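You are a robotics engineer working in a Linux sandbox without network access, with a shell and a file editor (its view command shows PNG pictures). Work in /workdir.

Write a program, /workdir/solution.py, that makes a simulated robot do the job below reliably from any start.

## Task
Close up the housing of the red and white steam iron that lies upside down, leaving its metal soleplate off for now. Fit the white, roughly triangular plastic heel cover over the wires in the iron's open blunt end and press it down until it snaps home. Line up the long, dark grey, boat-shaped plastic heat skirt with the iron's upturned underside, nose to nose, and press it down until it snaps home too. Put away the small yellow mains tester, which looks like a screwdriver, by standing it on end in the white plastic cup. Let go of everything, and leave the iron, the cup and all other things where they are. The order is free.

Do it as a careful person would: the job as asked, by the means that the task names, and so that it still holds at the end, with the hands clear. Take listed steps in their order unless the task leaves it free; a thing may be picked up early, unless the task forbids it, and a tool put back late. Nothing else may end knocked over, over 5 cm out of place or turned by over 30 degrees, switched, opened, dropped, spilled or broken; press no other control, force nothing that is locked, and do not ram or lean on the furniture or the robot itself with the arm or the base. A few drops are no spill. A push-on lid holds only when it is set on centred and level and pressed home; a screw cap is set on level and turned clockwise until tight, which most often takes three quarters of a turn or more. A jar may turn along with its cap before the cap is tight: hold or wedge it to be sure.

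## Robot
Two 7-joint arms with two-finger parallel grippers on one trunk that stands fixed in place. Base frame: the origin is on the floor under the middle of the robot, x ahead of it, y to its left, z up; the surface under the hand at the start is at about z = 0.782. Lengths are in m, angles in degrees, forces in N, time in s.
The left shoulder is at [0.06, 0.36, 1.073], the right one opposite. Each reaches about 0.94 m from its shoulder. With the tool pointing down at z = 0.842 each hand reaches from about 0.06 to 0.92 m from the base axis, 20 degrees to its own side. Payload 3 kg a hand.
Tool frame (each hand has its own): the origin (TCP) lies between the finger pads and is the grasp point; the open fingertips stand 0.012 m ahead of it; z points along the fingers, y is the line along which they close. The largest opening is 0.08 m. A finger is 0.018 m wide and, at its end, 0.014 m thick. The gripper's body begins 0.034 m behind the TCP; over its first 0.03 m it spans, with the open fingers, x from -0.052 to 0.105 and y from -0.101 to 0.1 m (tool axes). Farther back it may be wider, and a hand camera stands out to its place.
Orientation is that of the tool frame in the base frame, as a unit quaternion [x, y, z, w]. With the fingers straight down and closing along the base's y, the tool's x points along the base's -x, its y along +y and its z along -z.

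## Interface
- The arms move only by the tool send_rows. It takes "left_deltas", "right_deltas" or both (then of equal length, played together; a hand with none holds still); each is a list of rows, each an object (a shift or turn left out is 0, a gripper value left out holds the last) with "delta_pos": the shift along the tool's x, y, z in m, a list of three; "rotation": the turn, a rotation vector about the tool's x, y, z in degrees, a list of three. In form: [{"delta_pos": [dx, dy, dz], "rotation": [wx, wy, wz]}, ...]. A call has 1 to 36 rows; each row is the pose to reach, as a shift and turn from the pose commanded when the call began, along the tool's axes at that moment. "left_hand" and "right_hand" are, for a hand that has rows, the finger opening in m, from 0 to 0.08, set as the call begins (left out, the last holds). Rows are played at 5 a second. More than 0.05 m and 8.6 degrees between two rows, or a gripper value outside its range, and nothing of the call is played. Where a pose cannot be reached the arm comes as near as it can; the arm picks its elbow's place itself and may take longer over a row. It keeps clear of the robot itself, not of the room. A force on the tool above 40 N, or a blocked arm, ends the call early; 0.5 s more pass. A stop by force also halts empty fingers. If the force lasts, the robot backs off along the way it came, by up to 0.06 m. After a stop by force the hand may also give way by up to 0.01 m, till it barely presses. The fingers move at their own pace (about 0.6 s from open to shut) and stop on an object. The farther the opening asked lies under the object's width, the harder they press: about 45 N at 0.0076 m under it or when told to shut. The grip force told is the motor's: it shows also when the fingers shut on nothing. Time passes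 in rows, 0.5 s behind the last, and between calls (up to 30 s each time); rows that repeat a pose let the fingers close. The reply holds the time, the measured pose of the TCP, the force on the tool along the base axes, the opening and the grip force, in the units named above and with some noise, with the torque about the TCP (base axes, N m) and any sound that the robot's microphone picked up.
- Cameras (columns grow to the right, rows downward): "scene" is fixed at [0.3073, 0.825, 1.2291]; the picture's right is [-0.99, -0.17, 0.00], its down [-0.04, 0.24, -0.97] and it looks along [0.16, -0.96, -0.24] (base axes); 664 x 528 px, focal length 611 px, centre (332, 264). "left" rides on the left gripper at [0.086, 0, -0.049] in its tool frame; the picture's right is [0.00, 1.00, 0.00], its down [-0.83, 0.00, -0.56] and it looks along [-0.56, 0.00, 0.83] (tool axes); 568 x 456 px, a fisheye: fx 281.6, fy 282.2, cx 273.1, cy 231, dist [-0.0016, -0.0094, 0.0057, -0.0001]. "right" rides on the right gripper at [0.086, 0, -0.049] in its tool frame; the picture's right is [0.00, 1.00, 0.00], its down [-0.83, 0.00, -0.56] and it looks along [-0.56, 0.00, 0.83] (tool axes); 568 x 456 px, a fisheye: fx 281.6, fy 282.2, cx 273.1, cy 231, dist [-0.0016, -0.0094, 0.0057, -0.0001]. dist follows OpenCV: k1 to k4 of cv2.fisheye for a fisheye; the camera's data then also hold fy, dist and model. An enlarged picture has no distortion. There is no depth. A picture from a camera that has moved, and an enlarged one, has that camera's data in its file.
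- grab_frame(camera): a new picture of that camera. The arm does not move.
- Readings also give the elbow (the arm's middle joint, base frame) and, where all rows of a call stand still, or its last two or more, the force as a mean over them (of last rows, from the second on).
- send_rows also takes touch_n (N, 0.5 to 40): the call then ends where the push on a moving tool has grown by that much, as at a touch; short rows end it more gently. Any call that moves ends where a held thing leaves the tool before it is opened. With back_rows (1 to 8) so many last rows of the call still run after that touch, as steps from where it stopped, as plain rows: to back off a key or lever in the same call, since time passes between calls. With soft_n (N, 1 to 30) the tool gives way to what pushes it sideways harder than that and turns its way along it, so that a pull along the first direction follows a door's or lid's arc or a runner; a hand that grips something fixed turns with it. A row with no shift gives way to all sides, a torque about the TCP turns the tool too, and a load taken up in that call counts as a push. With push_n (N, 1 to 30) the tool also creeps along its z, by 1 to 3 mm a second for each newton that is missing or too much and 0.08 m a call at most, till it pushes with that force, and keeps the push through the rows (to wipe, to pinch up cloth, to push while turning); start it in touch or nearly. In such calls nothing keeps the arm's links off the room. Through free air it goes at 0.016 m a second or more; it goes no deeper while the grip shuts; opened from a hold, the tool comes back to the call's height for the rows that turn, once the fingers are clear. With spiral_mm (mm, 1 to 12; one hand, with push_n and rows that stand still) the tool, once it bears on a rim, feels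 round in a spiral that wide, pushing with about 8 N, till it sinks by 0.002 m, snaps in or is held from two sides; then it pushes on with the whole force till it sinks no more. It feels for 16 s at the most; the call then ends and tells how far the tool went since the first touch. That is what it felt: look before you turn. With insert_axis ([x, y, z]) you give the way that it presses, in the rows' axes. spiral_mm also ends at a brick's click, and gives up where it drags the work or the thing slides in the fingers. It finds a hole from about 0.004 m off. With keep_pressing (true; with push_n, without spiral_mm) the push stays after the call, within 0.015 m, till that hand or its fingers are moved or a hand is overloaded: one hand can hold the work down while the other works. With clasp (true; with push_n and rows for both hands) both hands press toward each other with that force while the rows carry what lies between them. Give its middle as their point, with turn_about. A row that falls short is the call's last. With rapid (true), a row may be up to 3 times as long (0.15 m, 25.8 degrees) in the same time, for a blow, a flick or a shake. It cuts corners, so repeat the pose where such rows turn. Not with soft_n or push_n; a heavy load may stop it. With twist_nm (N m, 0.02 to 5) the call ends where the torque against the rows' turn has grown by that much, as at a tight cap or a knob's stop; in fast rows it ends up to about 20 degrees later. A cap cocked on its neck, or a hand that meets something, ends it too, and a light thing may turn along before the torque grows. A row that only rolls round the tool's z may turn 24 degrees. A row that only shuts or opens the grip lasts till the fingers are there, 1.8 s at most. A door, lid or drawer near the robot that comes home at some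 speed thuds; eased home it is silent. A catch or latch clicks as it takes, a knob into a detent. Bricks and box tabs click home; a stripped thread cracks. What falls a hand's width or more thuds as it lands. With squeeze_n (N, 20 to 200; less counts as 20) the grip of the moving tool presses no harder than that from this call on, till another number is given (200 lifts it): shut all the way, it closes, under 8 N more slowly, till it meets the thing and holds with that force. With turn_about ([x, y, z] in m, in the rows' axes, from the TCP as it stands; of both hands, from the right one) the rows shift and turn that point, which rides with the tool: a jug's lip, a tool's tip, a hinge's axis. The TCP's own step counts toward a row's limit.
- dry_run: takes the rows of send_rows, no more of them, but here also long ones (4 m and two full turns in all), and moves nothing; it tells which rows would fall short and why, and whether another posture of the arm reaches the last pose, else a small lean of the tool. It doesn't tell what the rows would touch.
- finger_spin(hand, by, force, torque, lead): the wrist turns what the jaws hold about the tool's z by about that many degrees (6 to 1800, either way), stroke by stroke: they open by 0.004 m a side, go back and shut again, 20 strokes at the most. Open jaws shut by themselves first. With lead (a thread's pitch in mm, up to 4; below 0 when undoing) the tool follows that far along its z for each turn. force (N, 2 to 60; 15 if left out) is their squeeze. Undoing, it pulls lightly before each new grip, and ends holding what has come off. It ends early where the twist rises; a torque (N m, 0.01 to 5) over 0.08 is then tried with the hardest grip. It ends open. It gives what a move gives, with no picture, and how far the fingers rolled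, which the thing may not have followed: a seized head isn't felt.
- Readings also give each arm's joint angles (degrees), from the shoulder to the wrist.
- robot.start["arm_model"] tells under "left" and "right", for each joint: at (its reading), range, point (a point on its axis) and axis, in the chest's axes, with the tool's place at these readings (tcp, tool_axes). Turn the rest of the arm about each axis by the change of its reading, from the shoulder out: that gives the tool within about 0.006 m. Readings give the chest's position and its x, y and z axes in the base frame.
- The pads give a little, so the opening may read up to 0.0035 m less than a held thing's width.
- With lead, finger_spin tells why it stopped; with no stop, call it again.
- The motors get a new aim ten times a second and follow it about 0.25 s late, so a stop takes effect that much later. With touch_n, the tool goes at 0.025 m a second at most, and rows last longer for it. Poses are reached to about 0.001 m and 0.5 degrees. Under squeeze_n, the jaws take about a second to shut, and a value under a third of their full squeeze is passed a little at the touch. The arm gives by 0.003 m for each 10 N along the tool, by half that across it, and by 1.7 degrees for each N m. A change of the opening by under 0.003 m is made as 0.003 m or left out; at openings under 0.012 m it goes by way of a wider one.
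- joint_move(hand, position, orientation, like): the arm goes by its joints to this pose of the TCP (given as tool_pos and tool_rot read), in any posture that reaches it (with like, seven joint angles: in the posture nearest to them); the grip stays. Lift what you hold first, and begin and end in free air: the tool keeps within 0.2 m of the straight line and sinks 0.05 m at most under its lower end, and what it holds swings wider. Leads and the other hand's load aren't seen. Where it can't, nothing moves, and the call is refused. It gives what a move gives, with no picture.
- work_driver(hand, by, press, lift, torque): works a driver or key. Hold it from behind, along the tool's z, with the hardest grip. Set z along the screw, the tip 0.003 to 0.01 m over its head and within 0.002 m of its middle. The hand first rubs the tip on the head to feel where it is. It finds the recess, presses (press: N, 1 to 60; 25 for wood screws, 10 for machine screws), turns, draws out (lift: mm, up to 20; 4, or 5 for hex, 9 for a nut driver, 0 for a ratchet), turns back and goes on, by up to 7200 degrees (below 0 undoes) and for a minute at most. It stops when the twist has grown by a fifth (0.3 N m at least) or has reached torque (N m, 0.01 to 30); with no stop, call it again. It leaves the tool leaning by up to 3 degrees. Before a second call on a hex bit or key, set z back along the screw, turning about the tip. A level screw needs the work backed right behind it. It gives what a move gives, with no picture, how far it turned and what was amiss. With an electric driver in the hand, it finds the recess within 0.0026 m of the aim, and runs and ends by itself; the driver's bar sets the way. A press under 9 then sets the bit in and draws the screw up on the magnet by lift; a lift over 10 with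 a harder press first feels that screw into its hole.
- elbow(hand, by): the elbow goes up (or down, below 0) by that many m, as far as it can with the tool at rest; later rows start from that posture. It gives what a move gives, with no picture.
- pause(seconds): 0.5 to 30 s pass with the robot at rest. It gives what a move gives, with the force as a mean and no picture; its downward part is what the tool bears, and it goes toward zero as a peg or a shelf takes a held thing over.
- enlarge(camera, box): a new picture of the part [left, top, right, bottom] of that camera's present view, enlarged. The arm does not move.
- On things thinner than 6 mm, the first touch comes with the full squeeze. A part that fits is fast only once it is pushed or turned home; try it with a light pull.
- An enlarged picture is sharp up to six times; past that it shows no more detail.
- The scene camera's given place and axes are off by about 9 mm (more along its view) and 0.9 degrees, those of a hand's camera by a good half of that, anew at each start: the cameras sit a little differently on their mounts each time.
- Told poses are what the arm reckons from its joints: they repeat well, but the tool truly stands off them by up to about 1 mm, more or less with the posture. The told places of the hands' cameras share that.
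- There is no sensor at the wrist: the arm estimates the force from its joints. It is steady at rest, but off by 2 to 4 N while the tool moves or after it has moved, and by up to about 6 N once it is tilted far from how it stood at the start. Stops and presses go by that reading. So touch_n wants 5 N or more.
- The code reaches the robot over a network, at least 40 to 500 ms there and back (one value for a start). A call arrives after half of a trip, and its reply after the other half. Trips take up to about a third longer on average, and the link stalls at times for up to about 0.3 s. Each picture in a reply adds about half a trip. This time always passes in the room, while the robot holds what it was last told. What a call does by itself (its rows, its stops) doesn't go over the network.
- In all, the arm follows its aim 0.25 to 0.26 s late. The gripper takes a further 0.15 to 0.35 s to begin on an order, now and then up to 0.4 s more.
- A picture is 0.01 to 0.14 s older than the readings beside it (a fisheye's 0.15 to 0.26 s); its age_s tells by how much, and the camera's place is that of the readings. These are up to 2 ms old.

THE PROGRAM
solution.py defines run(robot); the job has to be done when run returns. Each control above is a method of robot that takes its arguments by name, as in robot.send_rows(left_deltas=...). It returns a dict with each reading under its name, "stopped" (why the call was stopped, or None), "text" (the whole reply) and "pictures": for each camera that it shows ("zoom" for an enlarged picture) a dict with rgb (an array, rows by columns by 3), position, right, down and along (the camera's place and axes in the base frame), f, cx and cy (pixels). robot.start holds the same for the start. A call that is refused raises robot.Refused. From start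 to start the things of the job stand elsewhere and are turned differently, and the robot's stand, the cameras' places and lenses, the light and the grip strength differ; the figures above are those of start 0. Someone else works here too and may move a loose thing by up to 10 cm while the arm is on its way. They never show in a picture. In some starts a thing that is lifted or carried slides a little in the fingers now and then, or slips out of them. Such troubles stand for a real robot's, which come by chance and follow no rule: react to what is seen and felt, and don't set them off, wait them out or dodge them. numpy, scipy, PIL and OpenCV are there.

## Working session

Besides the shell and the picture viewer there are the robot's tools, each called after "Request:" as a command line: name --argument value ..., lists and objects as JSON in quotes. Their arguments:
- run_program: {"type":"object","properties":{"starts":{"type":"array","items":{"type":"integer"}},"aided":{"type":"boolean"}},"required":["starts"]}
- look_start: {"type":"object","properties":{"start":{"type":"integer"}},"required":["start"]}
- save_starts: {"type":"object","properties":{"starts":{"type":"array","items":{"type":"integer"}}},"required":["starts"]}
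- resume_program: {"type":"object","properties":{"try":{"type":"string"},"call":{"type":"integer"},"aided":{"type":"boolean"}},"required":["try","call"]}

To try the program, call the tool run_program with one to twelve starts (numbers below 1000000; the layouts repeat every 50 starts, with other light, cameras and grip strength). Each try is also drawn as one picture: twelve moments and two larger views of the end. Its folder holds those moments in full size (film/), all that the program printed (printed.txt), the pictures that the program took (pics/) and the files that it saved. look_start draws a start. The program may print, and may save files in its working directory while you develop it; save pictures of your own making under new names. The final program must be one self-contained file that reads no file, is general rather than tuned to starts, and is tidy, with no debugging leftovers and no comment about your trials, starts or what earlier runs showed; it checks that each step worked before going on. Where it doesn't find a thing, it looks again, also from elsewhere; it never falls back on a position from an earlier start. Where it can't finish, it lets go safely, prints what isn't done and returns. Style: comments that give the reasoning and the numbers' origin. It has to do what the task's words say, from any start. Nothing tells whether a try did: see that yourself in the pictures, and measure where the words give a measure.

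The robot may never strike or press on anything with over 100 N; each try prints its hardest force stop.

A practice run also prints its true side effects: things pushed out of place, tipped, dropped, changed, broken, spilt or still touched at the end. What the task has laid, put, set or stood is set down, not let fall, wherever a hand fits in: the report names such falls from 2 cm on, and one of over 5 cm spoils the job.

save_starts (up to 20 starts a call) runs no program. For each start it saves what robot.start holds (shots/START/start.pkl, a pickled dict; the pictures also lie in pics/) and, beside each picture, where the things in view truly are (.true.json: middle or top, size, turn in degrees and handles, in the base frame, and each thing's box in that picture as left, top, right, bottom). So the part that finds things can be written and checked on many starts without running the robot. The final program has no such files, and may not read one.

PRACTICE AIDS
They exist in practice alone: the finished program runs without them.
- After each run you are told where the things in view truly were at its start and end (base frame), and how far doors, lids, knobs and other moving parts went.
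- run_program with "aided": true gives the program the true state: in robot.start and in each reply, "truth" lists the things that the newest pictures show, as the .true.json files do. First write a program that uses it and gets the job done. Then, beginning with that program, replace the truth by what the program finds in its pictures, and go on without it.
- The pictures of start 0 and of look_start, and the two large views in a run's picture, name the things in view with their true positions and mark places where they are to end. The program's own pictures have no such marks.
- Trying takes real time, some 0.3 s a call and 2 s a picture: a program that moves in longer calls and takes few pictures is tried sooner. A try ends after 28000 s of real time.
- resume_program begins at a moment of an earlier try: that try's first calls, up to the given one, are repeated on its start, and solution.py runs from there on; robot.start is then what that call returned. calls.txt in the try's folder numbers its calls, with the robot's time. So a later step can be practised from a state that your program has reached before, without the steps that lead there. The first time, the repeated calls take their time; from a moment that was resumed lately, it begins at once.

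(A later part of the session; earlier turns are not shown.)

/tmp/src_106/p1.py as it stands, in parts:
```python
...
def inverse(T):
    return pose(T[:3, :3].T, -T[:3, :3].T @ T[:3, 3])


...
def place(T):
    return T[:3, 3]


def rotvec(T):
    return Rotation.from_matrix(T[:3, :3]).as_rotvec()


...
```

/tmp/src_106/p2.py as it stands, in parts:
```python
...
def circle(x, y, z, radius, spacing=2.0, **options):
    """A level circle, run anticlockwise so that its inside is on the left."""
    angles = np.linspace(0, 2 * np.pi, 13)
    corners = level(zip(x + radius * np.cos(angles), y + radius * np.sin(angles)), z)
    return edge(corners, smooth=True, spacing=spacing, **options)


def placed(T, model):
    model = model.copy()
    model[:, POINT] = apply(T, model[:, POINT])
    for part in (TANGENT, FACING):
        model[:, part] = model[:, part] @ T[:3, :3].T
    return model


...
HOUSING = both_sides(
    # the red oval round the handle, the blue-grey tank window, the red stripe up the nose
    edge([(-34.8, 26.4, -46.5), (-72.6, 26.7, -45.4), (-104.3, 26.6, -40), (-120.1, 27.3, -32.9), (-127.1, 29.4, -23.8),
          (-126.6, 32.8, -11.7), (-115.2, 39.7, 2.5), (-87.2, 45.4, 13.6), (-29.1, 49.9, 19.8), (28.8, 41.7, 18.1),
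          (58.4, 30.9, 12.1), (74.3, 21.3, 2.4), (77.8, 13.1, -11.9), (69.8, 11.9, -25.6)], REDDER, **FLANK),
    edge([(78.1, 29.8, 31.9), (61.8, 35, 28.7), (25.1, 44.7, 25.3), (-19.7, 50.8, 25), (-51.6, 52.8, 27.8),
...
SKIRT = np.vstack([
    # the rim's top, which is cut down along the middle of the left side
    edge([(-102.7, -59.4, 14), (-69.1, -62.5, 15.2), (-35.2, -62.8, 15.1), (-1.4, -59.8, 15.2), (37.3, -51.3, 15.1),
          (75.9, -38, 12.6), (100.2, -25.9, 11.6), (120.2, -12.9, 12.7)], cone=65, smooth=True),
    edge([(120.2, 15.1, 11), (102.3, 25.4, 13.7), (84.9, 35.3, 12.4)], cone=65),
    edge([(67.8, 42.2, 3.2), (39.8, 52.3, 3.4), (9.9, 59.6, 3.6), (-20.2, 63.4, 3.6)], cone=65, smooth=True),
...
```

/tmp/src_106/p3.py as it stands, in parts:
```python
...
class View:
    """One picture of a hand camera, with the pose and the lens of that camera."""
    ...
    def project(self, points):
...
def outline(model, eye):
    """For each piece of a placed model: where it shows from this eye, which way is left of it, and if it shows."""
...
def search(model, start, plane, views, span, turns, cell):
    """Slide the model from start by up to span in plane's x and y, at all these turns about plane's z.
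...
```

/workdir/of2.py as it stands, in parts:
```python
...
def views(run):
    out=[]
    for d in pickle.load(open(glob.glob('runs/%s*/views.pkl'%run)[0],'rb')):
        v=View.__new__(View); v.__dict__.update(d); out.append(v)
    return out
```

```bash
cd /workdir; for r in 157:66:88 157:108:126 157:146:164 161:65:89; do IFS=: read s a b <<< "$r"; echo $r; awk -v a=$a -v b=$b '$1>=a && $1<=b' runs/107_start$s/joints.txt | sed -E 's/^([0-9]+) right \[[^]]*\]/\1/; s/\[.(run|succeeds|fit_skirt|_c|g).*//' | cut -c1-70; done; grep "track iron" runs/107_start157/trace.txt | cut -c1-90;  grep "track iron" runs/107_start161/trace.txt | cut -c1-90; grep calibrate runs/107_start157/trace.txt runs/107_start161/trace.txt
```

```text
157:66:88
66 [ 900.  -153.8  953.5] [-0.1, -2.3, 3.8] 0.0026 ['lay_skirt', '_ca'
67 [ 899.9 -153.7  953.6] [0.5, -1.4, -0.3] 0.0197 
68 [ 881.9 -147.4  979.3] [0.3, -0.9, -0.7] 0.0197 
71 [908.2 -96.9 983.5] [0.6, -3.0, -0.1] 0.0 
72 [907.9 -96.2 952.3] [-0.6, -2.1, 1.1] 0.0 
73 [907.8 -96.1 950.3] [0.0, -2.1, 1.3] 0.0 
74 [907.9 -96.2 949.4] [1.4, -2.8, 3.1] 0.0 
75 [907.9 -96.2 949.1] [1.2, -3.0, 5.1] 0.0 
76 [908.1 -95.8 948.5] [1.0, -3.4, 7.3] 0.0 
77 [908.3 -95.7 948.2] [-1.1, -4.3, 11.2] 0.0 
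78 [908.6 -95.7 948.1] [-2.0, -4.6, 13.4] 0.0 
79 [908.4 -95.6 948. ] [0.9, -3.6, 14.2] 0.0 
80 [908.4 -95.6 947.9] [0.6, -3.9, 16.7] 0.0 
81 [908.4 -95.6 947.8] [-0.4, -4.5, 19.3] 0.0 
82 [908.5 -95.6 947.8] [-1.3, -4.7, 21.6] 0.0 
83 [908.6 -95.5 947.7] [-5.0, -5.9, 25.0] 0.0 
84 [908.6 -95.4 947.6] [-0.1, -4.7, 25.4] 0.0 
85 [908.8 -95.5 947.4] [-0.9, -5.6, 28.0] 0.0 
86 [909.  -95.4 947.3] [-1.6, -4.6, 30.5] 0.0 
87 [909.1 -95.3 947.2] [0.1, -3.5, 34.5] 0.0 
88 [908.2 -95.4 949.1] [2.2, -1.4, 4.3] 0.0 
157:108:126
108 [ 900.1 -153.8  954. ] [0.8, -1.9, 4.5] 0.0026 ['lay_skirt', '_ca'
109 [ 900.1 -153.9  954.1] [0.8, -1.3, 0.5] 0.0197 
110 [ 882.3 -147.3  979.9] [1.2, -1.1, -0.1] 0.0197 
113 [908.9 -96.  982.3] [1.9, -2.0, 0.3] 0.0 
114 [908.8 -95.9 953.1] [0.2, -1.6, -0.2] 0.0 
115 [908.8 -96.  951.3] [-0.3, -2.1, 0.9] 0.0 
116 [908.8 -95.8 950.5] [-0.5, -2.9, 3.8] 0.0 
117 [908.9 -95.7 950.3] [-0.5, -3.0, 5.6] 0.0 
118 [909.1 -95.5 950. ] [-0.8, -3.2, 8.0] 0.0 
119 [909.  -95.7 949.8] [0.5, -2.7, 11.3] 0.0 
120 [908.8 -95.7 949.7] [0.2, -3.0, 13.6] 0.0 
121 [909.  -95.5 949.6] [0.9, -3.0, 15.1] 0.0 
122 [909.1 -95.5 948.9] [-0.5, -2.1, 16.9] 0.0 
123 [909.1 -95.5 948.8] [-1.2, -3.5, 20.1] 0.0 
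124 [909.2 -95.5 948.8] [-1.7, -2.6, 21.4] 0.0 
125 [909.2 -95.5 948.1] [-0.4, -2.9, 22.4] 0.0 
126 [910.6 -95.2 949.3] [0.7, -2.0, 4.2] 0.0099 
157:146:164
146 [ 898.  -153.1  953.2] [-0.4, -2.4, 1.3] 0.0026 ['lay_skirt', '_ca
147 [ 898.1 -153.2  952.2] [-0.4, -1.1, -0.3] 0.0197 
148 [ 879.8 -145.9  980.7] [0.3, -1.1, 0.2] 0.0197 
151 [907.8 -94.2 985.3] [0.7, -2.5, 1.4] 0.0 
152 [907.5 -94.9 955.1] [0.4, -1.3, 1.2] 0.0 
153 [907.4 -95.  953.3] [1.0, -2.9, 1.3] 0.0 
154 [907.6 -94.7 951.2] [0.6, -1.7, 1.4] 0.0 
155 [907.7 -94.8 950.7] [-0.1, -2.2, 3.9] 0.0 
156 [907.7 -94.8 950.5] [-0.5, -2.4, 5.9] 0.0 
157 [907.9 -94.7 950.4] [-0.8, -2.7, 8.2] 0.0 
158 [907.6 -94.7 950.2] [0.6, -2.8, 9.3] 0.0 
159 [907.7 -95.1 950.3] [-1.1, -3.8, 12.5] 0.0 
160 [907.6 -95.1 950.2] [-0.2, -3.8, 13.2] 0.0 
161 [907.8 -94.8 949.3] [-0.2, -4.1, 16.2] 0.0 
162 [907.9 -94.8 949.2] [-1.2, -4.6, 19.0] 0.0 
163 [907.7 -95.2 948.9] [-2.6, -5.0, 20.5] 0.0 
164 [907.8 -95.1 949.6] [0.7, -0.9, 2.3] 0.0 
161:65:89
65 [ 849.6 -153.6  953.7] [1.3, 0.6, -1.1] 0.0025 ['lay_skirt', '_ca',
66 [ 849.6 -153.6  953.7] [1.3, 0.8, -0.5] 0.0196 
67 [ 830.7 -145.   982.3] [0.3, -0.5, -1.8] 0.0196 
70 [858.2 -97.3 985.9] [-0.8, -0.6, -0.1] 0.0 
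71 [858.9 -96.1 955.8] [1.3, 0.3, -0.5] 0.0 
72 [859.1 -96.5 953.6] [0.2, -0.1, 0.4] 0.0 
73 [859.  -96.3 951.4] [0.1, -0.7, -1.2] 0.0 
74 [859.1 -96.5 950.2] [0.9, -0.2, 0.3] 0.0 
75 [859.1 -96.4 949.8] [0.6, -1.1, 4.4] 0.0 
76 [859.2 -96.1 949.7] [0.6, -1.3, 5.7] 0.0 
77 [859.3 -95.9 949.4] [0.2, -1.5, 8.3] 0.0 
78 [859.3 -95.8 949.2] [0.4, -0.6, 11.2] 0.0 
79 [859.2 -95.9 947.8] [0.1, -0.7, 13.2] 0.0 
80 [859.2 -95.9 947.7] [-0.1, -0.9, 15.0] 0.0 
81 [859.2 -95.9 947.6] [-0.2, -1.4, 17.8] 0.0 
82 [859.2 -95.9 947.6] [-4.2, -3.1, 21.1] 0.0 
83 [859.2 -95.8 947.5] [-2.6, -2.9, 22.1] 0.0 
84 [859.2 -95.8 947.4] [-3.3, -2.7, 25.2] 0.0 
85 [859.2 -95.7 947.3] [-6.7, -4.8, 29.1] 0.0 
86 [859.1 -95.6 947.1] [-1.4, -4.1, 30.3] 0.0 
87 [859.1 -95.5 947.1] [-1.9, -4.5, 30.8] 0.0 
88 [859.2 -95.4 947. ] [-2.9, -3.3, 33.8] 0.0 
89 [859.  -95.8 948.6] [-0.5, 0.4, 2.9] 0.0 
 62 158.9 track iron [945.2 -63.3 866.2  65.9   1. ] [0.65, 0.77]
 65 162.1 track iron [945.9 -63.  866.7  65.6   1. ] [0.79]
 70 170.2 track iron [945.7 -63.2 866.1  65.5   1. ] [0.81]
104 226.4 track iron [946.  -63.1 865.6  65.5   1. ] [0.65, 0.77]
107 229.6 track iron [946.6 -62.5 866.5  65.3   1. ] [0.78]
112 237.6 track iron [946.5 -62.8 866.1  65.3   1. ] [0.81]
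142 289.1 track iron [946.7 -63.  865.4  65.2   1. ] [0.65, 0.79]
145 292.2 track iron [946.7 -62.5 866.6  65.2   1. ] [0.79]
150 299.4 track iron [946.6 -62.7 866.4  65.3   1. ] [0.82]
198 399.7 track iron [945.2 -63.5 865.9  65.2   1. ] [0.83]
201 403.0 track iron [944.9 -62.  866.5  65.3   1. ] [0.74]
 61 158.5 track iron [895.9 -64.1 866.2  65.5   1. ] [0.68, 0.75]
 64 161.8 track iron [896.4 -64.2 866.9  65.4   1. ] [0.75]
 69 169.1 track iron [896.1 -64.3 866.9  65.3   1. ] [0.79]
105 229.7 track iron [897.6 -63.2 867.9  64.8   1. ] [0.67, 0.77]
108 233.4 track iron [897.9 -63.5 867.2  64.6   1. ] [0.77]
113 241.2 track iron [897.5 -63.5 866.7  64.5   1. ] [0.8]
160 343.8 track iron [896.4 -63.5 865.8  64.    1. ] [0.85]
163 347.2 track iron [897.2 -62.5 866.3  64.    1. ] [0.78]
runs/107_start157/trace.txt: 26  46.8 calibrate [ 0.4  -6.56  0.12  4.21  2.89 -8.29 -0.54 -1.02 -0.08] [ 3.08  2.54  1.36 -0.94 -6.13 -1.29  0.    0.    0.  ] 0.0005025062442827843
runs/107_start161/trace.txt: 26  48.5 calibrate [-1.83 -1.87  9.55 -6.15  5.22 -2.6   0.46  1.21 -0.21] [ 0.74  1.71  6.47 -4.29  1.64  7.65  0.    0.    0.  ] 0.00046941322827019914
```

```bash
cd /workdir; python - <<'E'
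import glob,re,numpy as np
rows=[]
for r in sorted(glob.glob('runs/0[78][678]_*')+glob.glob('runs/107_*')):
    try: L=open(r+'/trace.txt').read().split('\n')
    except: continue
    buf=[]
    for l in L:
        if 'see_on_iron' in l: buf.append(np.array(re.search(r'\[(.*?)\]',l)[1].split(),float))
        if 'press_home' in l and len(buf)>=3:
            rows.append((r[5:],'True' in l,buf[-2],buf[-1])); buf=[]
        if 'SETBACK' in l: buf=[]
np.set_printoptions(suppress=True,precision=1,linewidth=200)
A=np.array([r[3] for r in rows if r[1]]); print(len(rows),len(A)); print(np.percentile(A,[0,10,50,90,100],axis=0))
A=np.array([r[2] for r in rows if r[1]]); print(np.percentile(A,[0,10,50,90,100],axis=0))
for r in rows:
    if not r[1]: print(r)
E
```

```text
57 54
[[-0.8 -0.1  0.4 -1.8 -0.3 -0.6]
 [-0.6  0.2  0.5 -0.5 -0.2  0. ]
 [-0.3  0.8  0.7 -0.1 -0.1  0.4]
 [ 0.1  1.4  1.3  0.1  0.1  0.7]
 [ 0.4  2.1  2.3  0.1  0.4  1.3]]
[[-0.9 -0.6  0.9 -2.6 -0.6 -0.6]
 [-0.6  0.   2.9 -0.3 -0.2 -0.2]
 [-0.1  0.8  4.5  0.1  0.2  0.2]
 [ 0.3  1.4  5.3  0.4  1.1  0.5]
 [ 1.2  2.1  8.4  0.7  1.4  0.8]]
('107_start157', False, array([-0.1,  1.5,  4.6, -2.5,  1.3,  0.8]), array([ 2.2, -0.5,  1.9,  0.1, -0.2, -0.5]))
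('107_start157', False, array([-0. ,  0.3,  4.8, -2.4,  1.5, -0. ]), array([ 0.8, -0.2,  3.4,  0.1, -0.3, -0.2]))
('107_start161', False, array([-0.3,  1.3,  5.2,  0.2, -0.2,  0.4]), array([ 0.4, -0.9,  0.6, -0.2, -0.3, -0.1]))
```

```bash
cd /workdir; cat see.py; cat src/p3.py | sed -n 1,215p
```

```text
import functools
from scipy.interpolate import make_interp_spline
from scipy.ndimage import maximum_filter
BRIGHTER, REDDER, YELLOWER = np.eye(3)
ANY = np.zeros(3)
POINT, TANGENT, FACING, STEP, CONE, RADIUS = slice(0, 3), slice(3, 6), slice(6, 9), slice(9, 12), 12, 13


def edge(corners, step=ANY, facing=UP, flare=0, cone=70, smooth=False, spacing=3.0, radius=0.0):
    corners = np.array(corners, float)
    along = np.r_[0, np.cumsum(np.linalg.norm(np.diff(corners, axis=0), axis=1))]
    line = make_interp_spline(along, corners / 1000, k=3 if smooth else 1)
    n = max(2, round(along[-1] / spacing))
    at = (np.arange(n) + 0.5) * along[-1] / n
    tangent = unit(line(at, 1))
    facing = Rotation.from_rotvec(tangent * flare, degrees=True).apply(unit(facing))
    radius = np.interp(at, along, np.broadcast_to(radius, along.shape)) / 1000
    return np.column_stack([line(at), tangent, facing, np.tile(np.r_[step, np.cos(np.radians(cone))], (n, 1)), radius])


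def circle(x, y, z, radius, spacing=2.0, **options):
    a = np.linspace(0, 2 * np.pi, 13)
    return edge(np.column_stack([x + radius * np.cos(a), y + radius * np.sin(a), z + 0 * a]), smooth=True, spacing=spacing, **options)


def placed(T, shape):
    shape = shape.copy()
    shape[:, POINT] = apply(T, shape[:, POINT])
    for part in (TANGENT, FACING):
        shape[:, part] = shape[:, part] @ T[:3, :3].T
    return shape


def mirrored(*edges):
    shape = np.vstack(edges)
    return np.vstack([shape, shape * np.r_[1, -1, 1, -1, 1, -1, 1, -1, 1, 1, 1, 1, 1, 1]])


def level(corners, z):
    return [(x, y, z) for x, y in corners]


FLANK = dict(facing=(0, 1, -0.6), smooth=True, cone=65)
HOUSING = np.vstack([mirrored(
    edge([(-34.8, 26.4, -46.5), (-72.6, 26.7, -45.4), (-104.3, 26.6, -40), (-120.1, 27.3, -32.9), (-127.1, 29.4, -23.8),
          (-126.6, 32.8, -11.7), (-115.2, 39.7, 2.5), (-87.2, 45.4, 13.6), (-29.1, 49.9, 19.8), (28.8, 41.7, 18.1),
          (58.4, 30.9, 12.1), (74.3, 21.3, 2.4), (77.8, 13.1, -11.9), (69.8, 11.9, -25.6)], REDDER, **FLANK),
    edge([(78.1, 29.8, 31.9), (61.8, 35, 28.7), (25.1, 44.7, 25.3), (-19.7, 50.8, 25), (-51.6, 52.8, 27.8), (-67.6, 53, 31.7)],
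         (-0.7, -0.2, -0.7), **FLANK),
    edge([(-68.1, 53.1, 33.8), (-52.3, 55.6, 39.3), (-15.5, 56.8, 44), (32, 50, 44.7), (63.7, 40.4, 42.4), (79.8, 32.4, 39.1)],
         (-0.7, -0.2, -0.7), **FLANK),
    edge([(85.1, 7.3, -20.7), (108.6, 7.8, 7.4), (128.3, 7.7, 36.2)], REDDER, (0.4, 1, -0.6), cone=65),
    edge([(-103, -52.8, 52), (-124, -50.7, 52)], BRIGHTER, (0, 0.2, 1), cone=45, spacing=1.5),
    edge(level([(-143, -53.4), (-137, -53.4), (-137, -46.2), (-143, -46.2), (-143, -53.4)], 55.6), BRIGHTER, cone=45, spacing=1.5))])
UNDERSIDE = mirrored(
    circle(-93.1, -41.6, 50.3, 4.3, step=BRIGHTER, cone=50),
    edge([(29.9, -46.3, 61), (-10, -53.3, 60.6), (-50, -55.8, 60), (-85, -55, 60.8)], BRIGHTER, (0, 0.2, 1), cone=50, smooth=True))
SKIRT = np.vstack([
    edge([(-102.7, -59.4, 14), (-69.1, -62.5, 15.2), (-35.2, -62.8, 15.1), (-1.4, -59.8, 15.2), (37.3, -51.3, 15.1),
          (75.9, -38, 12.6), (100.2, -25.9, 11.6), (120.2, -12.9, 12.7)], cone=65, smooth=True),
    edge([(120.2, 15.1, 11), (102.3, 25.4, 13.7), (84.9, 35.3, 12.4)], cone=65),
    edge([(67.8, 42.2, 3.2), (39.8, 52.3, 3.4), (9.9, 59.6, 3.6), (-20.2, 63.4, 3.6)], cone=65, smooth=True),
    edge([(-32.3, 63.5, 11.4), (-54.5, 63.7, 11.9), (-78.5, 62.9, 10.6), (-102.7, 60.5, 10.5)], cone=65, smooth=True),
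    edge([(-103.6, -53.7, 4.2), (-70.3, -56.3, 4.7), (-34.9, -56.5, 4.5), (0.5, -53, 4.7), (40.6, -44.2, 2.7), (80, -26.9, 5.4),
          (100.3, -17.5, 2.7), (117.6, -7.7, 1.1)], BRIGHTER, (0, 0.4, 1), cone=60, smooth=True),
    edge([(117, 7.3, 3.1), (97.7, 18.7, 4.1), (79.1, 29, 2.6)], BRIGHTER, (0, -0.6, 1), cone=55),
    edge([(-40, 60.4, 3.4), (-70.2, 59.8, 3), (-103.4, 56.9, 2.5)], BRIGHTER, (0, -0.6, 1), cone=55),
    edge([(-123.2, -32.9, 2.8), (-123.2, -47.9, 2.9)], cone=60),
    edge([(-122.9, 47.9, 3.1), (-124.7, 26, 3.2)], cone=60),
    edge([(-115.2, 56.6, 1.9), (-70.2, 62.7, 1.8), (-19.8, 63, 1.9), (30.7, 54.7, 1.9), (81, 36.1, 2), (116.8, 15, 1.7)],
         BRIGHTER, (0, 1, -0.6), cone=60, smooth=True),
    mirrored(circle(-90.2, 20, 6.9, 4, 1.5, step=YELLOWER), circle(-102.1, 34, 15.7, 1.1, 1.2, step=-BRIGHTER, cone=45)),
    circle(-113.1, -38.9, 3, 5, cone=45), circle(-54.1, 4.6, 2.7, 8.8, cone=50), circle(33.1, 2, 2.3, 10.3, cone=60),
    circle(-71.6, -5.6, 3.4, 8.2, step=-BRIGHTER, cone=40),
    edge(level([(-38.9, 19.5), (-28.8, 6.3), (-17, 12), (-27.2, 27.9), (-38.9, 19.5)], 3), cone=55)])
OUTLINE = [(63, 0), (60.8, 7.6), (51, 18.6), (31, 30.9), (1, 45.4), (-29, 53.7), (-54, 55.8)]
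BAR = level([(-54, 60), (-62.7, 60), (-62.7, 0)], 7.5), level([(-54, 60), (-62.7, 60), (-62.7, 0)], -7.5)
COVER = np.vstack([mirrored(
    edge(level(OUTLINE, 4.5), flare=45, cone=125, smooth=True),
    edge(level(OUTLINE, -7.5), flare=135, cone=125, smooth=True),
    edge(level([(60.6, 0), (58.9, 6.6), (49.6, 16.9), (29.9, 28.7), (0, 42.9), (-29.4, 50.8), (-54, 52.9)], 4.4),
         -BRIGHTER, flare=-35, cone=45, smooth=True),
    edge(BAR[0], flare=45, cone=125), edge(BAR[1], flare=135, cone=125),
    edge([(-54, 0, 7.5), (-54, 60, 7.5)], flare=45),
    edge([(-62.7, 59.8, 7.5), (-62.7, 59.8, -7.5)], facing=(-1, 1, 0), cone=125, spacing=1.5)),
    circle(18.7, 0, 4.3, 4, step=BRIGHTER, cone=60), circle(18.7, 0, 4.3, 1.4, 1.0, step=-BRIGHTER, cone=60)])
TESTER = np.vstack([mirrored(
    edge([(x, 0, 0) for x in (-64, -14, -2, 8, 14, 16.5, 42)], YELLOWER, cone=180, radius=(-7.2, -7, -5.2, -6.3, -6.3, -3.6, -3.6)))] +
    [placed(mm(x) @ turn('y', way), circle(0, 0, 0, r, 1.5, step=-YELLOWER, flare=90, cone=60)) for x, way, r in ((-64.5, -90, 6.8), (42, 90, 3.6))])
CUP = np.vstack([circle(0, 0, 98, 36.8, 4), circle(0, 0, 98, 35, 4, step=-BRIGHTER), circle(0, 0, 0, 27.5, 4, flare=90, cone=75)])


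def channels(rgb):
    r, g, b = np.log(cv2.GaussianBlur(rgb.astype(np.float32), (0, 0), 0.7) + 12).transpose(2, 0, 1)
    return np.dstack([(r + g + b) / 3, r - g, (r + g) / 2 - b])


def outline(shape, eye):
    sight = unit(shape[:, POINT] - eye)
    left = np.cross(shape[:, TANGENT], sight)
    sine = np.linalg.norm(left, axis=1)
    seen = (-np.sum(shape[:, FACING] * sight, 1) >= shape[:, CONE] * np.where(shape[:, CONE] < 0, sine, 1) - 1e-9) & (sine > 0.4)
    left = unit(left)
    return shape[:, POINT] + left * shape[:, RADIUS, None], left, seen


def slopes(view, step, blur):
    if not hasattr(view, 'channels'): view.channels = channels(view.rgb)
    image = (view.channels @ np.float32(step))[..., None] if any(step) else view.channels
    down, right = np.gradient(image, axis=(0, 1))
    slope = right + 1j * down
    power = np.sum(right ** 2 + down ** 2, 2) + FAINT ** 2
    field = slope[..., 0] / np.sqrt(power) if any(step) else np.sum(slope ** 2, 2) / power
    return cv2.GaussianBlur(np.dstack([field.real, field.imag]), (0, 0), blur)
FAINT = 0.03


def search(shape, frame, views, span, turns, cell, keep=3):
    n, rim = int(span / cell), int(np.linalg.norm(shape[:, :2], axis=1).max() / cell) + 5
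    ticks = cell * np.arange(-n - rim, n + rim + 1)
    x, y = np.meshgrid(ticks, ticks)

    @functools.cache
    def fields(step):
        return [slopes(v, step, 0.6 * cell * v.focal[0] / np.linalg.norm(v.eye - frame[:3, 3])) for v in views]

    @functools.cache
    def layer(k):
        points = apply(frame, np.stack([x, y, np.full_like(x, k * cell)], -1))
        out = []
        for v in views:
            pixels = v.project(points)
            moved = [(v.project(points + 1e-4 * axis) - pixels) @ (1, 1j) for axis in frame[:3, :3].T]
            out.append((pixels, v.inside(pixels), np.complex64(moved)))
        return out

    @functools.cache
    def sampled(k, step):
        return [sample(field, pixels).view(np.complex64)[..., 0] * inside for field, (pixels, inside, _) in zip(fields(step), layer(k))]

    @functools.cache
    def support(k, step, tangent, seen):
        total = np.zeros(x.shape, np.float32)
        for slope, (_, _, moved), sees in zip(sampled(k, step), layer(k), seen):
            if sees:
                right = 1j * np.tensordot(np.float32(tangent), moved, 1).conj()
                total += (slope * (right / (np.abs(right) + 1e-9)) ** (1 if any(step) else 2)).real
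        return total

    eyes = apply(inverse(frame), [v.eye for v in views])
    score = np.zeros((len(turns), 2 * n + 1, 2 * n + 1), np.float32)
    for total, degrees in zip(score, turns):
        turned = placed(turn('z', degrees), shape)
        seen = np.transpose([outline(turned, eye)[2] for eye in eyes])
        cells = np.round(outline(turned, eyes.mean(0))[0] / cell).astype(int) + (rim, rim, 0)
        for row, (i, j, k), sees in zip(turned, cells, seen):
            if sees.any():
                total += support(k, tuple(row[STEP]), tuple(np.round(row[TANGENT] * 4)), tuple(sees))[j:j + 2 * n + 1, i:i + 2 * n + 1]
    peaks = np.argwhere((score == maximum_filter(score, 7)) & (score >= 0.5 * score.max()))
    peaks = peaks[np.argsort(-score[tuple(peaks.T)])[:keep]]
    search.scores = score[tuple(peaks.T)]
    return [frame @ shift((i - n) * cell, (j - n) * cell) @ turn('z', turns[t]) for t, j, i in peaks]


def probe(view, shape, reach):
    if not hasattr(view, 'channels'): view.channels = channels(view.rgb)
    points, left, seen = outline(shape, view.eye)
    seen &= view.inside(view.project(points), 6)
    if seen.sum() < 3:
        return None
    shape, points, across = shape[seen], points[seen], left[seen]
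    pixel = np.linalg.norm(points - view.eye, axis=1) / view.focal[0]
    width = np.maximum(reach / pixel, 1.2)
    n = int(4 * width.max()) + 3
    offsets = np.arange(-n, n + 1) * 0.5
    lines = points[:, None] + (across * pixel[:, None])[:, None] * offsets[:, None]
    profile = sum(sample(view.channels, view.project(lines + k * (shape[:, TANGENT] * pixel[:, None])[:, None])) for k in (-1.5, 0, 1.5)) / 3
    slope = (profile[:, 3:-1] - profile[:, 1:-3] + (profile[:, 4:] - profile[:, :-4]) / 2) / 2
    offsets = offsets[2:-2]
    signed = np.einsum('ijk,ik->ij', slope, shape[:, STEP])
    response = np.where(shape[:, STEP].any(1)[:, None], signed, np.linalg.norm(slope, axis=2))
    a, b, c = response[:, :-2], response[:, 1:-1], response[:, 2:]
    strength = np.where((b >= a) & (b > c) & (b > 0), b ** 2 / (b ** 2 + FAINT ** 2) * (1 + b), 0)
    best = np.argmax(strength * np.exp(-0.5 * (offsets[1:-1] / width[:, None]) ** 2), 1)
    a, b, c, strength = (m[np.arange(len(best)), best] for m in (a, b, c, strength))
    found = (offsets[1:-1][best] + 0.25 * np.clip((a - c) / np.minimum(a - 2 * b + c, -1e-9), -1, 1)) * pixel
    return dict(seen=seen, points=points, across=across, found=found, strength=np.minimum(strength, 1), pixel=pixel)


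def refine(bodies, hand=None, reaches=(0.003, 0.002, 0.0012, 0.0007, 0.0005)):
    """bodies: (shape, pose, views, slack); slack = six sigmas in the body's frame."""
    views = list(dict.fromkeys(v for b in bodies for v in b[2]))
    poses = [b[1] for b in bodies]
    sigma = np.concatenate([b[3] for b in bodies] + [np.full(3, 0.0002 if v.hand == hand else 0.0015) for v in views])
    total, first = np.zeros(len(sigma)), 6 * len(bodies)
    for reach in reaches:
        rows, found, noise, strength, owner = [], [], [], [], []
        for k, (shape, _, own, _) in enumerate(bodies):
            for v in own:
                i = first + 3 * views.index(v)
                T = shift(*total[i:i + 3]) @ poses[k]
                hit = probe(v, placed(T, shape), reach)
                if hit is None: continue
                J = np.zeros((len(hit['found']), len(sigma)))
                local = hit['across'] @ T[:3, :3]
                J[:, 6 * k:6 * k + 6] = np.c_[local, np.cross(apply(inverse(T), hit['points']), local)]
                J[:, i:i + 3] = hit['across']
                rows.append(J); found.append(hit['found']); noise.append(np.hypot(0.0003, 0.5 * hit['pixel'])); strength.append(hit['strength']); owner.append(np.full(len(J), k))
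        if not rows: return poses, np.zeros(len(bodies))
        J, found, noise, strength, owner = np.vstack(rows), *map(np.concatenate, (found, noise, strength, owner))
        step = np.zeros(len(sigma))
        for _ in range(5):
            weight = strength / noise ** 2 / (1 + ((found - J @ step) / np.maximum(noise, reach / 2)) ** 2) ** 2
            H = J.T @ (J * weight[:, None]) / 4 + np.diag(sigma ** -2.0)
            step = np.linalg.solve(H, J.T @ (weight * found) / 4 - total / sigma ** 2)
        total += step
        poses = [T @ motion(step[6 * k:6 * k + 6]) for k, T in enumerate(poses)]
    agree = strength * np.exp(-0.5 * ((found - J @ step) / noise) ** 2)
    refine.sd = np.sqrt(np.diag(np.linalg.inv(H))); refine.shifts = total[first:].reshape(-1, 3)
    return poses, np.array([agree[owner == k].sum() / max(20, np.sum(owner == k)) for k in range(len(bodies))])
RESTING = np.array([0.02, 0.02, 0.001, 0.002, 0.002, 0.2])
LOOSE = np.array([0.02, 0.02, 0.02, 0.1, 0.1, 0.2])
# -------------------------------------------------------------------------------------------------------- cameras

# The hand camera in the tool frame (z along its view, y down its picture), from the robot's description.
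MOUNT = axes((-0.5621, 0, 0.8271), (-0.8271, 0, -0.5621), (0.086, 0, -0.049))
# Heights of the table and of the board on which the iron lies, and how far that board reaches out from the iron.
TABLE, BOARD, BOARD_RADIUS = 0.782, 0.806, 0.26
# An edge counts half where the logarithm of the colour changes by this much a pixel, a few times the grain.
FAINT = 0.03


class View:
    """One picture of a hand camera, with the pose and the lens of that camera."""

    def __init__(self, picture, tool, hand):
        self.rgb, self.tool, self.hand = picture['rgb'], tool, hand
        self.T = self.told = axes(picture['along'], picture['down'], place(tool @ MOUNT))
        self.focal = np.array([picture['f'], picture.get('fy', picture['f'])])
        self.centre = np.array([picture['cx'], picture['cy']])
        self.dist = picture['dist'] if picture.get('model') == 'fisheye' else None

    def correct(self, error):
        """Allow for the mount's shift and turn (tool axes) and for the offset of the whole arm (base axes)."""
        turned = self.tool @ spin(error[3:6]) @ inverse(self.tool) @ self.told
        self.T = pose(turned[:3, :3], place(self.told) + self.tool[:3, :3] @ error[:3] + error[6:])
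        return self

    @property
    def eye(self):
        return place(self.T)

    def colours(self):
        """Brightness, redness and yellowness as logarithms, whose steps do not depend on light or colour cast."""
        r, g, b = np.log(cv2.GaussianBlur(self.rgb.astype(np.float32), (0, 0), 0.7) + 12).transpose(2, 0, 1)
        return np.dstack([(r + g + b) / 3, r - g, (r + g) / 2 - b])

    def bend(self, theta):
        return np.polyval(np.r_[self.dist[::-1], 1.0], theta * theta)

    def project(self, points):
        p = (points - self.eye) @ self.T[:3, :3]
        if self.dist is None:
            scale = 1 / np.maximum(p[..., 2], 1e-4)
        else:
            off_axis = np.hypot(p[..., 0], p[..., 1]) + 1e-12
            theta = np.arctan2(off_axis, p[..., 2])
            scale = theta * self.bend(theta) / off_axis
        return self.centre + self.focal * p[..., :2] * scale[..., None]

    def rays(self, pixels):
        """Directions, in the base frame, of pixels of a whole (fisheye) picture."""
        flat = (pixels - self.centre) / self.focal
        bent = theta = np.linalg.norm(flat, axis=-1, keepdims=True) + 1e-12
        for _ in range(4):
            theta = bent / self.bend(theta)
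        return np.concatenate([flat / bent * np.sin(theta), np.cos(theta)], -1) @ self.T[:3, :3].T

    def inside(self, pixels, margin=6):
        return ((pixels > margin) & (pixels < np.array(self.rgb.shape[1::-1]) - 1 - margin)).all(-1)


def viewpoint(eye, target, right):
    """The tool pose that puts the camera at eye, looking at target, with about this direction as its right."""
    along = unit(np.subtract(target, eye))
    return axes(along, np.cross(along, right), eye) @ inverse(MOUNT)


def grid(xs, ys, z):
    x, y = np.meshgrid(xs, ys)
    return np.stack([x, y, np.full_like(x, z)], -1)


def sample(image, pixels, interpolation=cv2.INTER_LINEAR):
    return cv2.remap(image, pixels.astype(np.float32), None, interpolation, borderMode=cv2.BORDER_REPLICATE)


def yellow(view):
    """The tester's yellowness is 0.7 and more; the board and the brass parts stay under 0.5."""
    return view.colours[..., 2] > 0.55


def pale(view):
    """White plastic is at least a third as bright as the brightest things, and less coloured than the board."""
    bright, *hue = view.colours.transpose(2, 0, 1)
    return (bright > np.percentile(bright, 97) - 1) & (np.hypot(*hue) < 0.2)


def shows_as(colour, view, points):
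    """Which of the points have this colour in the view."""
    pixels = view.project(points)
    return (sample(np.float32(colour(view)), pixels[None])[0] > 0.5) & view.inside(pixels)


def keypoints(view, cell=0.0008):
    """SIFT points, taken in a plan view of the bench so that they look alike from all sides."""
    plane = grid(np.arange(0.35, 1.0, cell), np.arange(-0.35, 0.3, cell), BOARD)
    pixels = view.project(plane)
    plan = sample(cv2.cvtColor(view.rgb, cv2.COLOR_RGB2GRAY), pixels, cv2.INTER_CUBIC)
    mask = cv2.erode(view.inside(pixels).astype(np.uint8), np.ones((15, 15)))
    sift = cv2.SIFT_create(2500, contrastThreshold=0.02)
    found, codes = sift.detectAndCompute(cv2.createCLAHE(2.0).apply(plan), mask)
    offsets = np.array([(*k.pt, 0) for k in found]).reshape(-1, 3) * cell
    return view.project(plane[0, 0] + offsets), codes


def ray_gaps(a, b, pixels_a, pixels_b):
    """By how much the rays of matched pixels miss each other, and at what height they pass."""
    ray_a, ray_b = a.rays(pixels_a), b.rays(pixels_b)
    normal, base = np.cross(ray_a, ray_b), b.eye - a.eye
    sine = np.linalg.norm(normal, axis=1) + 1e-9
    reach = np.sum(np.cross(base, ray_b) * normal, 1) / sine ** 2
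    return normal @ base / sine, a.eye[2] + reach * ray_a[:, 2]


def calibrate(views):
    """Find both mounts' errors, and the left arm's offset from the right, that make the views' rays meet.

    The mounts are told only to about 5 mm and half a degree, while the parts must be set to within 2 mm.
    Returns the errors by hand, as View.correct takes them, and the median gap that is left between rays.
    """
    keys = [(view, *keypoints(view)) for view in views]
    keys = [key for key in keys if len(key[1]) > 20]
    pairs = []
    for i, (a, points_a, codes_a) in enumerate(keys):
        for b, points_b, codes_b in keys[:i]:
            clear = [m for m, second in cv2.BFMatcher().knnMatch(codes_a, codes_b, k=2)
                     if m.distance < 0.75 * second.distance]
            in_a, in_b = points_a[[m.queryIdx for m in clear]], points_b[[m.trainIdx for m in clear]]
            gap, height = ray_gaps(a, b, in_a, in_b)
            plausible = (np.abs(gap) < 0.03) & (np.abs(height - BOARD) < 0.11)
            if plausible.sum() > 5:
                pairs.append((a, b, in_a[plausible], in_b[plausible]))

    def by_hand(x):
        return {'left': x[:9], 'right': np.r_[x[9:], 0, 0, 0]}

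    def misfit(x):
        for view in views:
            view.correct(by_hand(x)[view.hand])
        return np.concatenate([ray_gaps(*pair)[0] * 1000 for pair in pairs] + [x / 0.02])

    x = np.zeros(15)
    for tolerance in (3, 1, 0.4):  # mm: false matches lose their weight step by step
        x = least_squares(misfit, x, loss='cauchy', f_scale=tolerance, x_scale=0.01).x
    return by_hand(x), np.median(np.abs(misfit(x))) / 1000 if pairs else np.inf


# ------------------------------------------------------------------------------------- finding models in pictures

def outline(model, eye):
    """For each piece of a placed model: where it shows from this eye, which way is left of it, and if it shows."""
    sight = unit(model[:, POINT] - eye)
    left = np.cross(model[:, TANGENT], sight)
    sine = np.linalg.norm(left, axis=1) + 1e-9
    left /= sine[:, None]
    # Cones wider than a half space belong to outlines, and are measured square to the edge.
    limit = model[:, CONE] * np.where(model[:, CONE] < 0, sine, 1)
    shows = (-np.sum(model[:, FACING] * sight, 1) >= limit) & (sine > 0.4)
    return model[:, POINT] + left * model[:, RADIUS, None], left, shows


def edge_field(view, step, blur):
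    """The picture's edges as complex numbers of size 0 to 1 that point uphill (for ANY: at twice the angle)."""
    image = (view.colours @ np.float32(step))[..., None] if any(step) else view.colours
    down, right = np.gradient(image, axis=(0, 1))
    slope, power = right + 1j * down, np.sum(right ** 2 + down ** 2, 2) + FAINT ** 2
    field = slope[..., 0] / np.sqrt(power) if any(step) else np.sum(slope ** 2, 2) / power
    return cv2.GaussianBlur(np.dstack([field.real, field.imag]), (0, 0), blur)


def search(model, start, plane, views, span, turns, cell):
    """Slide the model from start by up to span in plane's x and y, at all these turns about plane's z.

    Returns the three poses at which the most edges of the pictures run along the model's.
    """
    model = placed(inverse(plane) @ start, model)
    steps, border = int(span / cell), int(np.linalg.norm(model[:, :2], axis=1).max() / cell) + 6
    ticks, size = cell * np.arange(-steps - border, steps + border + 1), 2 * steps + 1

    @functools.cache
    def fields(step):
        return [edge_field(v, step, 0.6 * cell * v.focal[0] / np.linalg.norm(v.eye - place(start))) for v in views]

    # Pieces in the same layer of cells that look alike and show in the same views share one map of support.
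    eyes, layers = apply(inverse(plane), [view.eye for view in views]), {}
    for t, degrees in enumerate(turns):
        turned = placed(turn('z', degrees), model)
        shown = np.transpose([outline(turned, eye)[2] for eye in eyes])
        cells = np.round(outline(turned, eyes.mean(0))[0] / cell).astype(int) + (border, border, 0)
        for piece, (i, j, height), shows in zip(turned, cells, shown):
            if shows.any():
                kind = tuple(np.round(piece[TANGENT] * 4)), tuple(np.flatnonzero(shows))
                layers.setdefault((height, tuple(piece[STEP])), {}).setdefault(kind, []).append((t, i, j))

    score = np.zeros((len(turns), size, size), np.float32)
    for (height, step), kinds in layers.items():
        points, seen = apply(plane, grid(ticks, ticks, height * cell)), {}
        for k in {k for _, showing in kinds for k in showing}:
            # The edges that view k shows in this layer, and how its pixels move along the plane's three axes.
            pixels = views[k].project(points)
            seen[k] = (sample(fields(step)[k], pixels).view(np.complex64)[..., 0] * views[k].inside(pixels),
                       np.complex64([(views[k].project(points + 1e-4 * axis) - pixels) @ (1, 1j)
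                                     for axis in plane[:3, :3].T]))
        for (tangent, showing), cells in kinds.items():
            support = 0
            for found, moves in map(seen.get, showing):
                undo = 1j * np.tensordot(np.float32(tangent), moves, 1).conj()  # turns the piece's left to angle 0
                support = support + (found * (undo / (np.abs(undo) + 1e-9)) ** (1 if any(step) else 2)).real
            for t, i, j in cells:
                score[t] += support[j:j + size, i:i + size]
    peaks = np.argwhere(score == maximum_filter(score, 7))
    peaks = peaks[np.argsort(-score[tuple(peaks.T)])[:3]]
    return [plane @ shift((i - steps) * cell, (j - steps) * cell) @ turn('z', turns[t]) @ inverse(plane) @ start
            for t, j, i in peaks]
```

```bash
cd /workdir; sed -n 215,290p src/p3.py; cat > /tmp/ov.py <<'E'
import pickle,glob,sys,numpy as np
for f in ('p1','p2','p3','p4','p5'): exec(open('/workdir/src/%s.py'%f).read())
np.set_printoptions(suppress=True,precision=1,linewidth=200)
def load(run):
    d=glob.glob('/workdir/runs/%s*'%run)[0]; V={}
    for x in pickle.load(open(d+'/views.pkl','rb')):
        v=View.__new__(View); v.__dict__.update(x); V[v.n]=v
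    return V,pickle.load(open(d+'/state.pkl','rb'))
def draw(v,bodies,k=1.5):
    im=cv2.resize(np.ascontiguousarray(np.clip((v.rgb/255.)**0.6*255,0,255).astype(np.uint8)[...,::-1]),None,fx=k,fy=k,interpolation=cv2.INTER_CUBIC)
    for (m,T),c in zip(bodies,((0,255,0),(0,255,255))):
        p,_,s=outline(placed(T,m),v.eye)
        for x,y in (v.project(p[s])+0.5)*k-0.5: cv2.circle(im,(int(round(x)),int(round(y))),1,c,-1)
    return im
def tile(ims,cols=2):
    h=max(i.shape[0] for i in ims); w=max(i.shape[1] for i in ims)
    ims=[cv2.copyMakeBorder(i,0,h-i.shape[0],0,w-i.shape[1],0) for i in ims]
    return np.vstack([np.hstack(ims[i:i+cols]) for i in range(0,len(ims),cols)])
def err(T,T0):
    D=inverse(T0)@T; return np.r_[place(D)*1000,np.degrees(rotvec(D))]
if __name__=='__main__':
    V,S=load(sys.argv[1]); ims=[]
    for n in map(int,sys.argv[2:]):
        s=S[n+1]['things']
        for k in (n-1,n): ims.append(draw(V[k],[(SKIRT,s['skirt']['pose']),(HOUSING,s['housing']['pose'])],1.4))
    cv2.imwrite('/tmp/a.png',tile(ims))
E
python /tmp/ov.py 107_start157 65 70
```

```text
def probe(view, model, reach):
    """Look for the picture's edge within about reach to the left and right of each piece of a placed model.

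    Returns, for the pieces that show: their points, their left, the edge's offset, its strength (0 to 1), and the
    offset's uncertainty (0.3 mm for the model and half a pixel for the picture; a whole one where a body curves away).
    """
    points, left, shows = outline(model, view.eye)
    shows &= view.inside(view.project(points))
    if not shows.any():
        return None
    model, points, left = model[shows], points[shows], left[shows]
    pixel = np.linalg.norm(points - view.eye, axis=1, keepdims=True) / view.focal[0]
    width = np.maximum(reach / pixel, 1.2)
    count = int(4 * width.max()) + 3
    offsets = np.arange(-count, count + 1) / 2
    lines = points[:, None] + (left * pixel)[:, None] * offsets[:, None]
    along = (model[:, TANGENT] * pixel)[:, None]
    profile = np.mean([sample(view.colours, view.project(lines + k * along)) for k in (-1.5, 0, 1.5)], 0)
    slope = (profile[:, 3:-1] - profile[:, 1:-3]) / 2 + (profile[:, 4:] - profile[:, :-4]) / 4
    slope = np.where(model[:, STEP].any(1)[:, None], np.einsum('ijk,ik->ij', slope, model[:, STEP]),
                     np.linalg.norm(slope, axis=2))
    before, peak, after, offsets = slope[:, :-2], slope[:, 1:-1], slope[:, 2:], offsets[3:-3]
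    is_edge = (peak >= before) & (peak > after) & (peak > 0)
    strength = np.where(is_edge, (1 + peak) * peak ** 2 / (peak ** 2 + FAINT ** 2), 0)
    best = np.argmax(strength * np.exp(-0.5 * (offsets / width) ** 2), 1)
    before, peak, after, strength = (a[np.arange(len(best)), best] for a in (before, peak, after, strength))
    vertex = np.clip((before - after) / np.minimum(before - 2 * peak + after, -1e-9), -1, 1) / 4
    noise = np.hypot(0.0003, pixel[:, 0] * np.where(model[:, RADIUS], 1, 0.5))
    return points, left, (offsets[best] + vertex) * pixel[:, 0], np.minimum(strength, 1), noise


def refine(bodies, views, hand=None):
    """Fit bodies, each a model, a rough pose and its slack, to the same views.

    The slack says how far the pose may be off: three shifts and three turns (radians) in the body's own axes.
    Arms stand off their readings by about a millimetre, so each view may shift as a whole, except those of the hand
    that is going to act. Returns the poses and, for each, the share of its edges that the pictures bear out.
    """
    poses, first = [body[1] for body in bodies], 6 * len(bodies)
    slack = np.concatenate([body[2] for body in bodies] + [[0.0002 if v.hand == hand else 0.0015] * 3 for v in views])
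    total = np.zeros(len(slack))
    for reach in (0.003, 0.002, 0.0012, 0.0007, 0.0005):
        hits = []
        for k, (model, _, _) in enumerate(bodies):
            for i, view in enumerate(views):
                own = slice(first + 3 * i, first + 3 * i + 3)
                T = shift(*total[own]) @ poses[k]
                if hit := probe(view, placed(T, model), reach):
                    points, left, *measured = hit
                    local = left @ T[:3, :3]
                    effect = np.zeros((len(points), len(slack)))
                    effect[:, 6 * k:6 * k + 6] = np.c_[local, np.cross(apply(inverse(T), points), local)]
                    effect[:, own] = left
                    hits.append((np.full(len(points), k), effect, *measured))
        if not hits:
            return poses, np.zeros(len(bodies))
        owner, effect, offset, strength, noise = map(np.concatenate, zip(*hits))
        change = np.zeros(len(slack))
        for _ in range(5):
            # Pieces that disagree with the rest lose their weight. Neighbours err alike, so four count as one.
            outlying = 1 + ((offset - effect @ change) / np.maximum(noise, reach / 2)) ** 2
            weighted = effect.T * strength / (2 * noise * outlying) ** 2
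            change = np.linalg.solve(weighted @ effect + np.diag(slack ** -2), weighted @ offset - total / slack ** 2)
        total += change
        poses = [T @ shift(*step[:3]) @ spin(step[3:]) for T, step in zip(poses, change[:first].reshape(-1, 6))]
    borne_out = strength * np.exp(-0.5 * ((offset - effect @ change) / noise) ** 2)
    return poses, np.array([borne_out[owner == k].sum() / max(20, np.sum(owner == k)) for k in range(len(bodies))])


def best_fit(model, guesses, slack, views, hand=None):
    """Refine each guess; return the best pose and its share of edges borne out."""
    fits = [refine([(model, guess, slack)], views, hand) for guess in guesses]
    poses, shares = max(fits, key=lambda fit: fit[1][0])
    return poses[0], shares[0]
```

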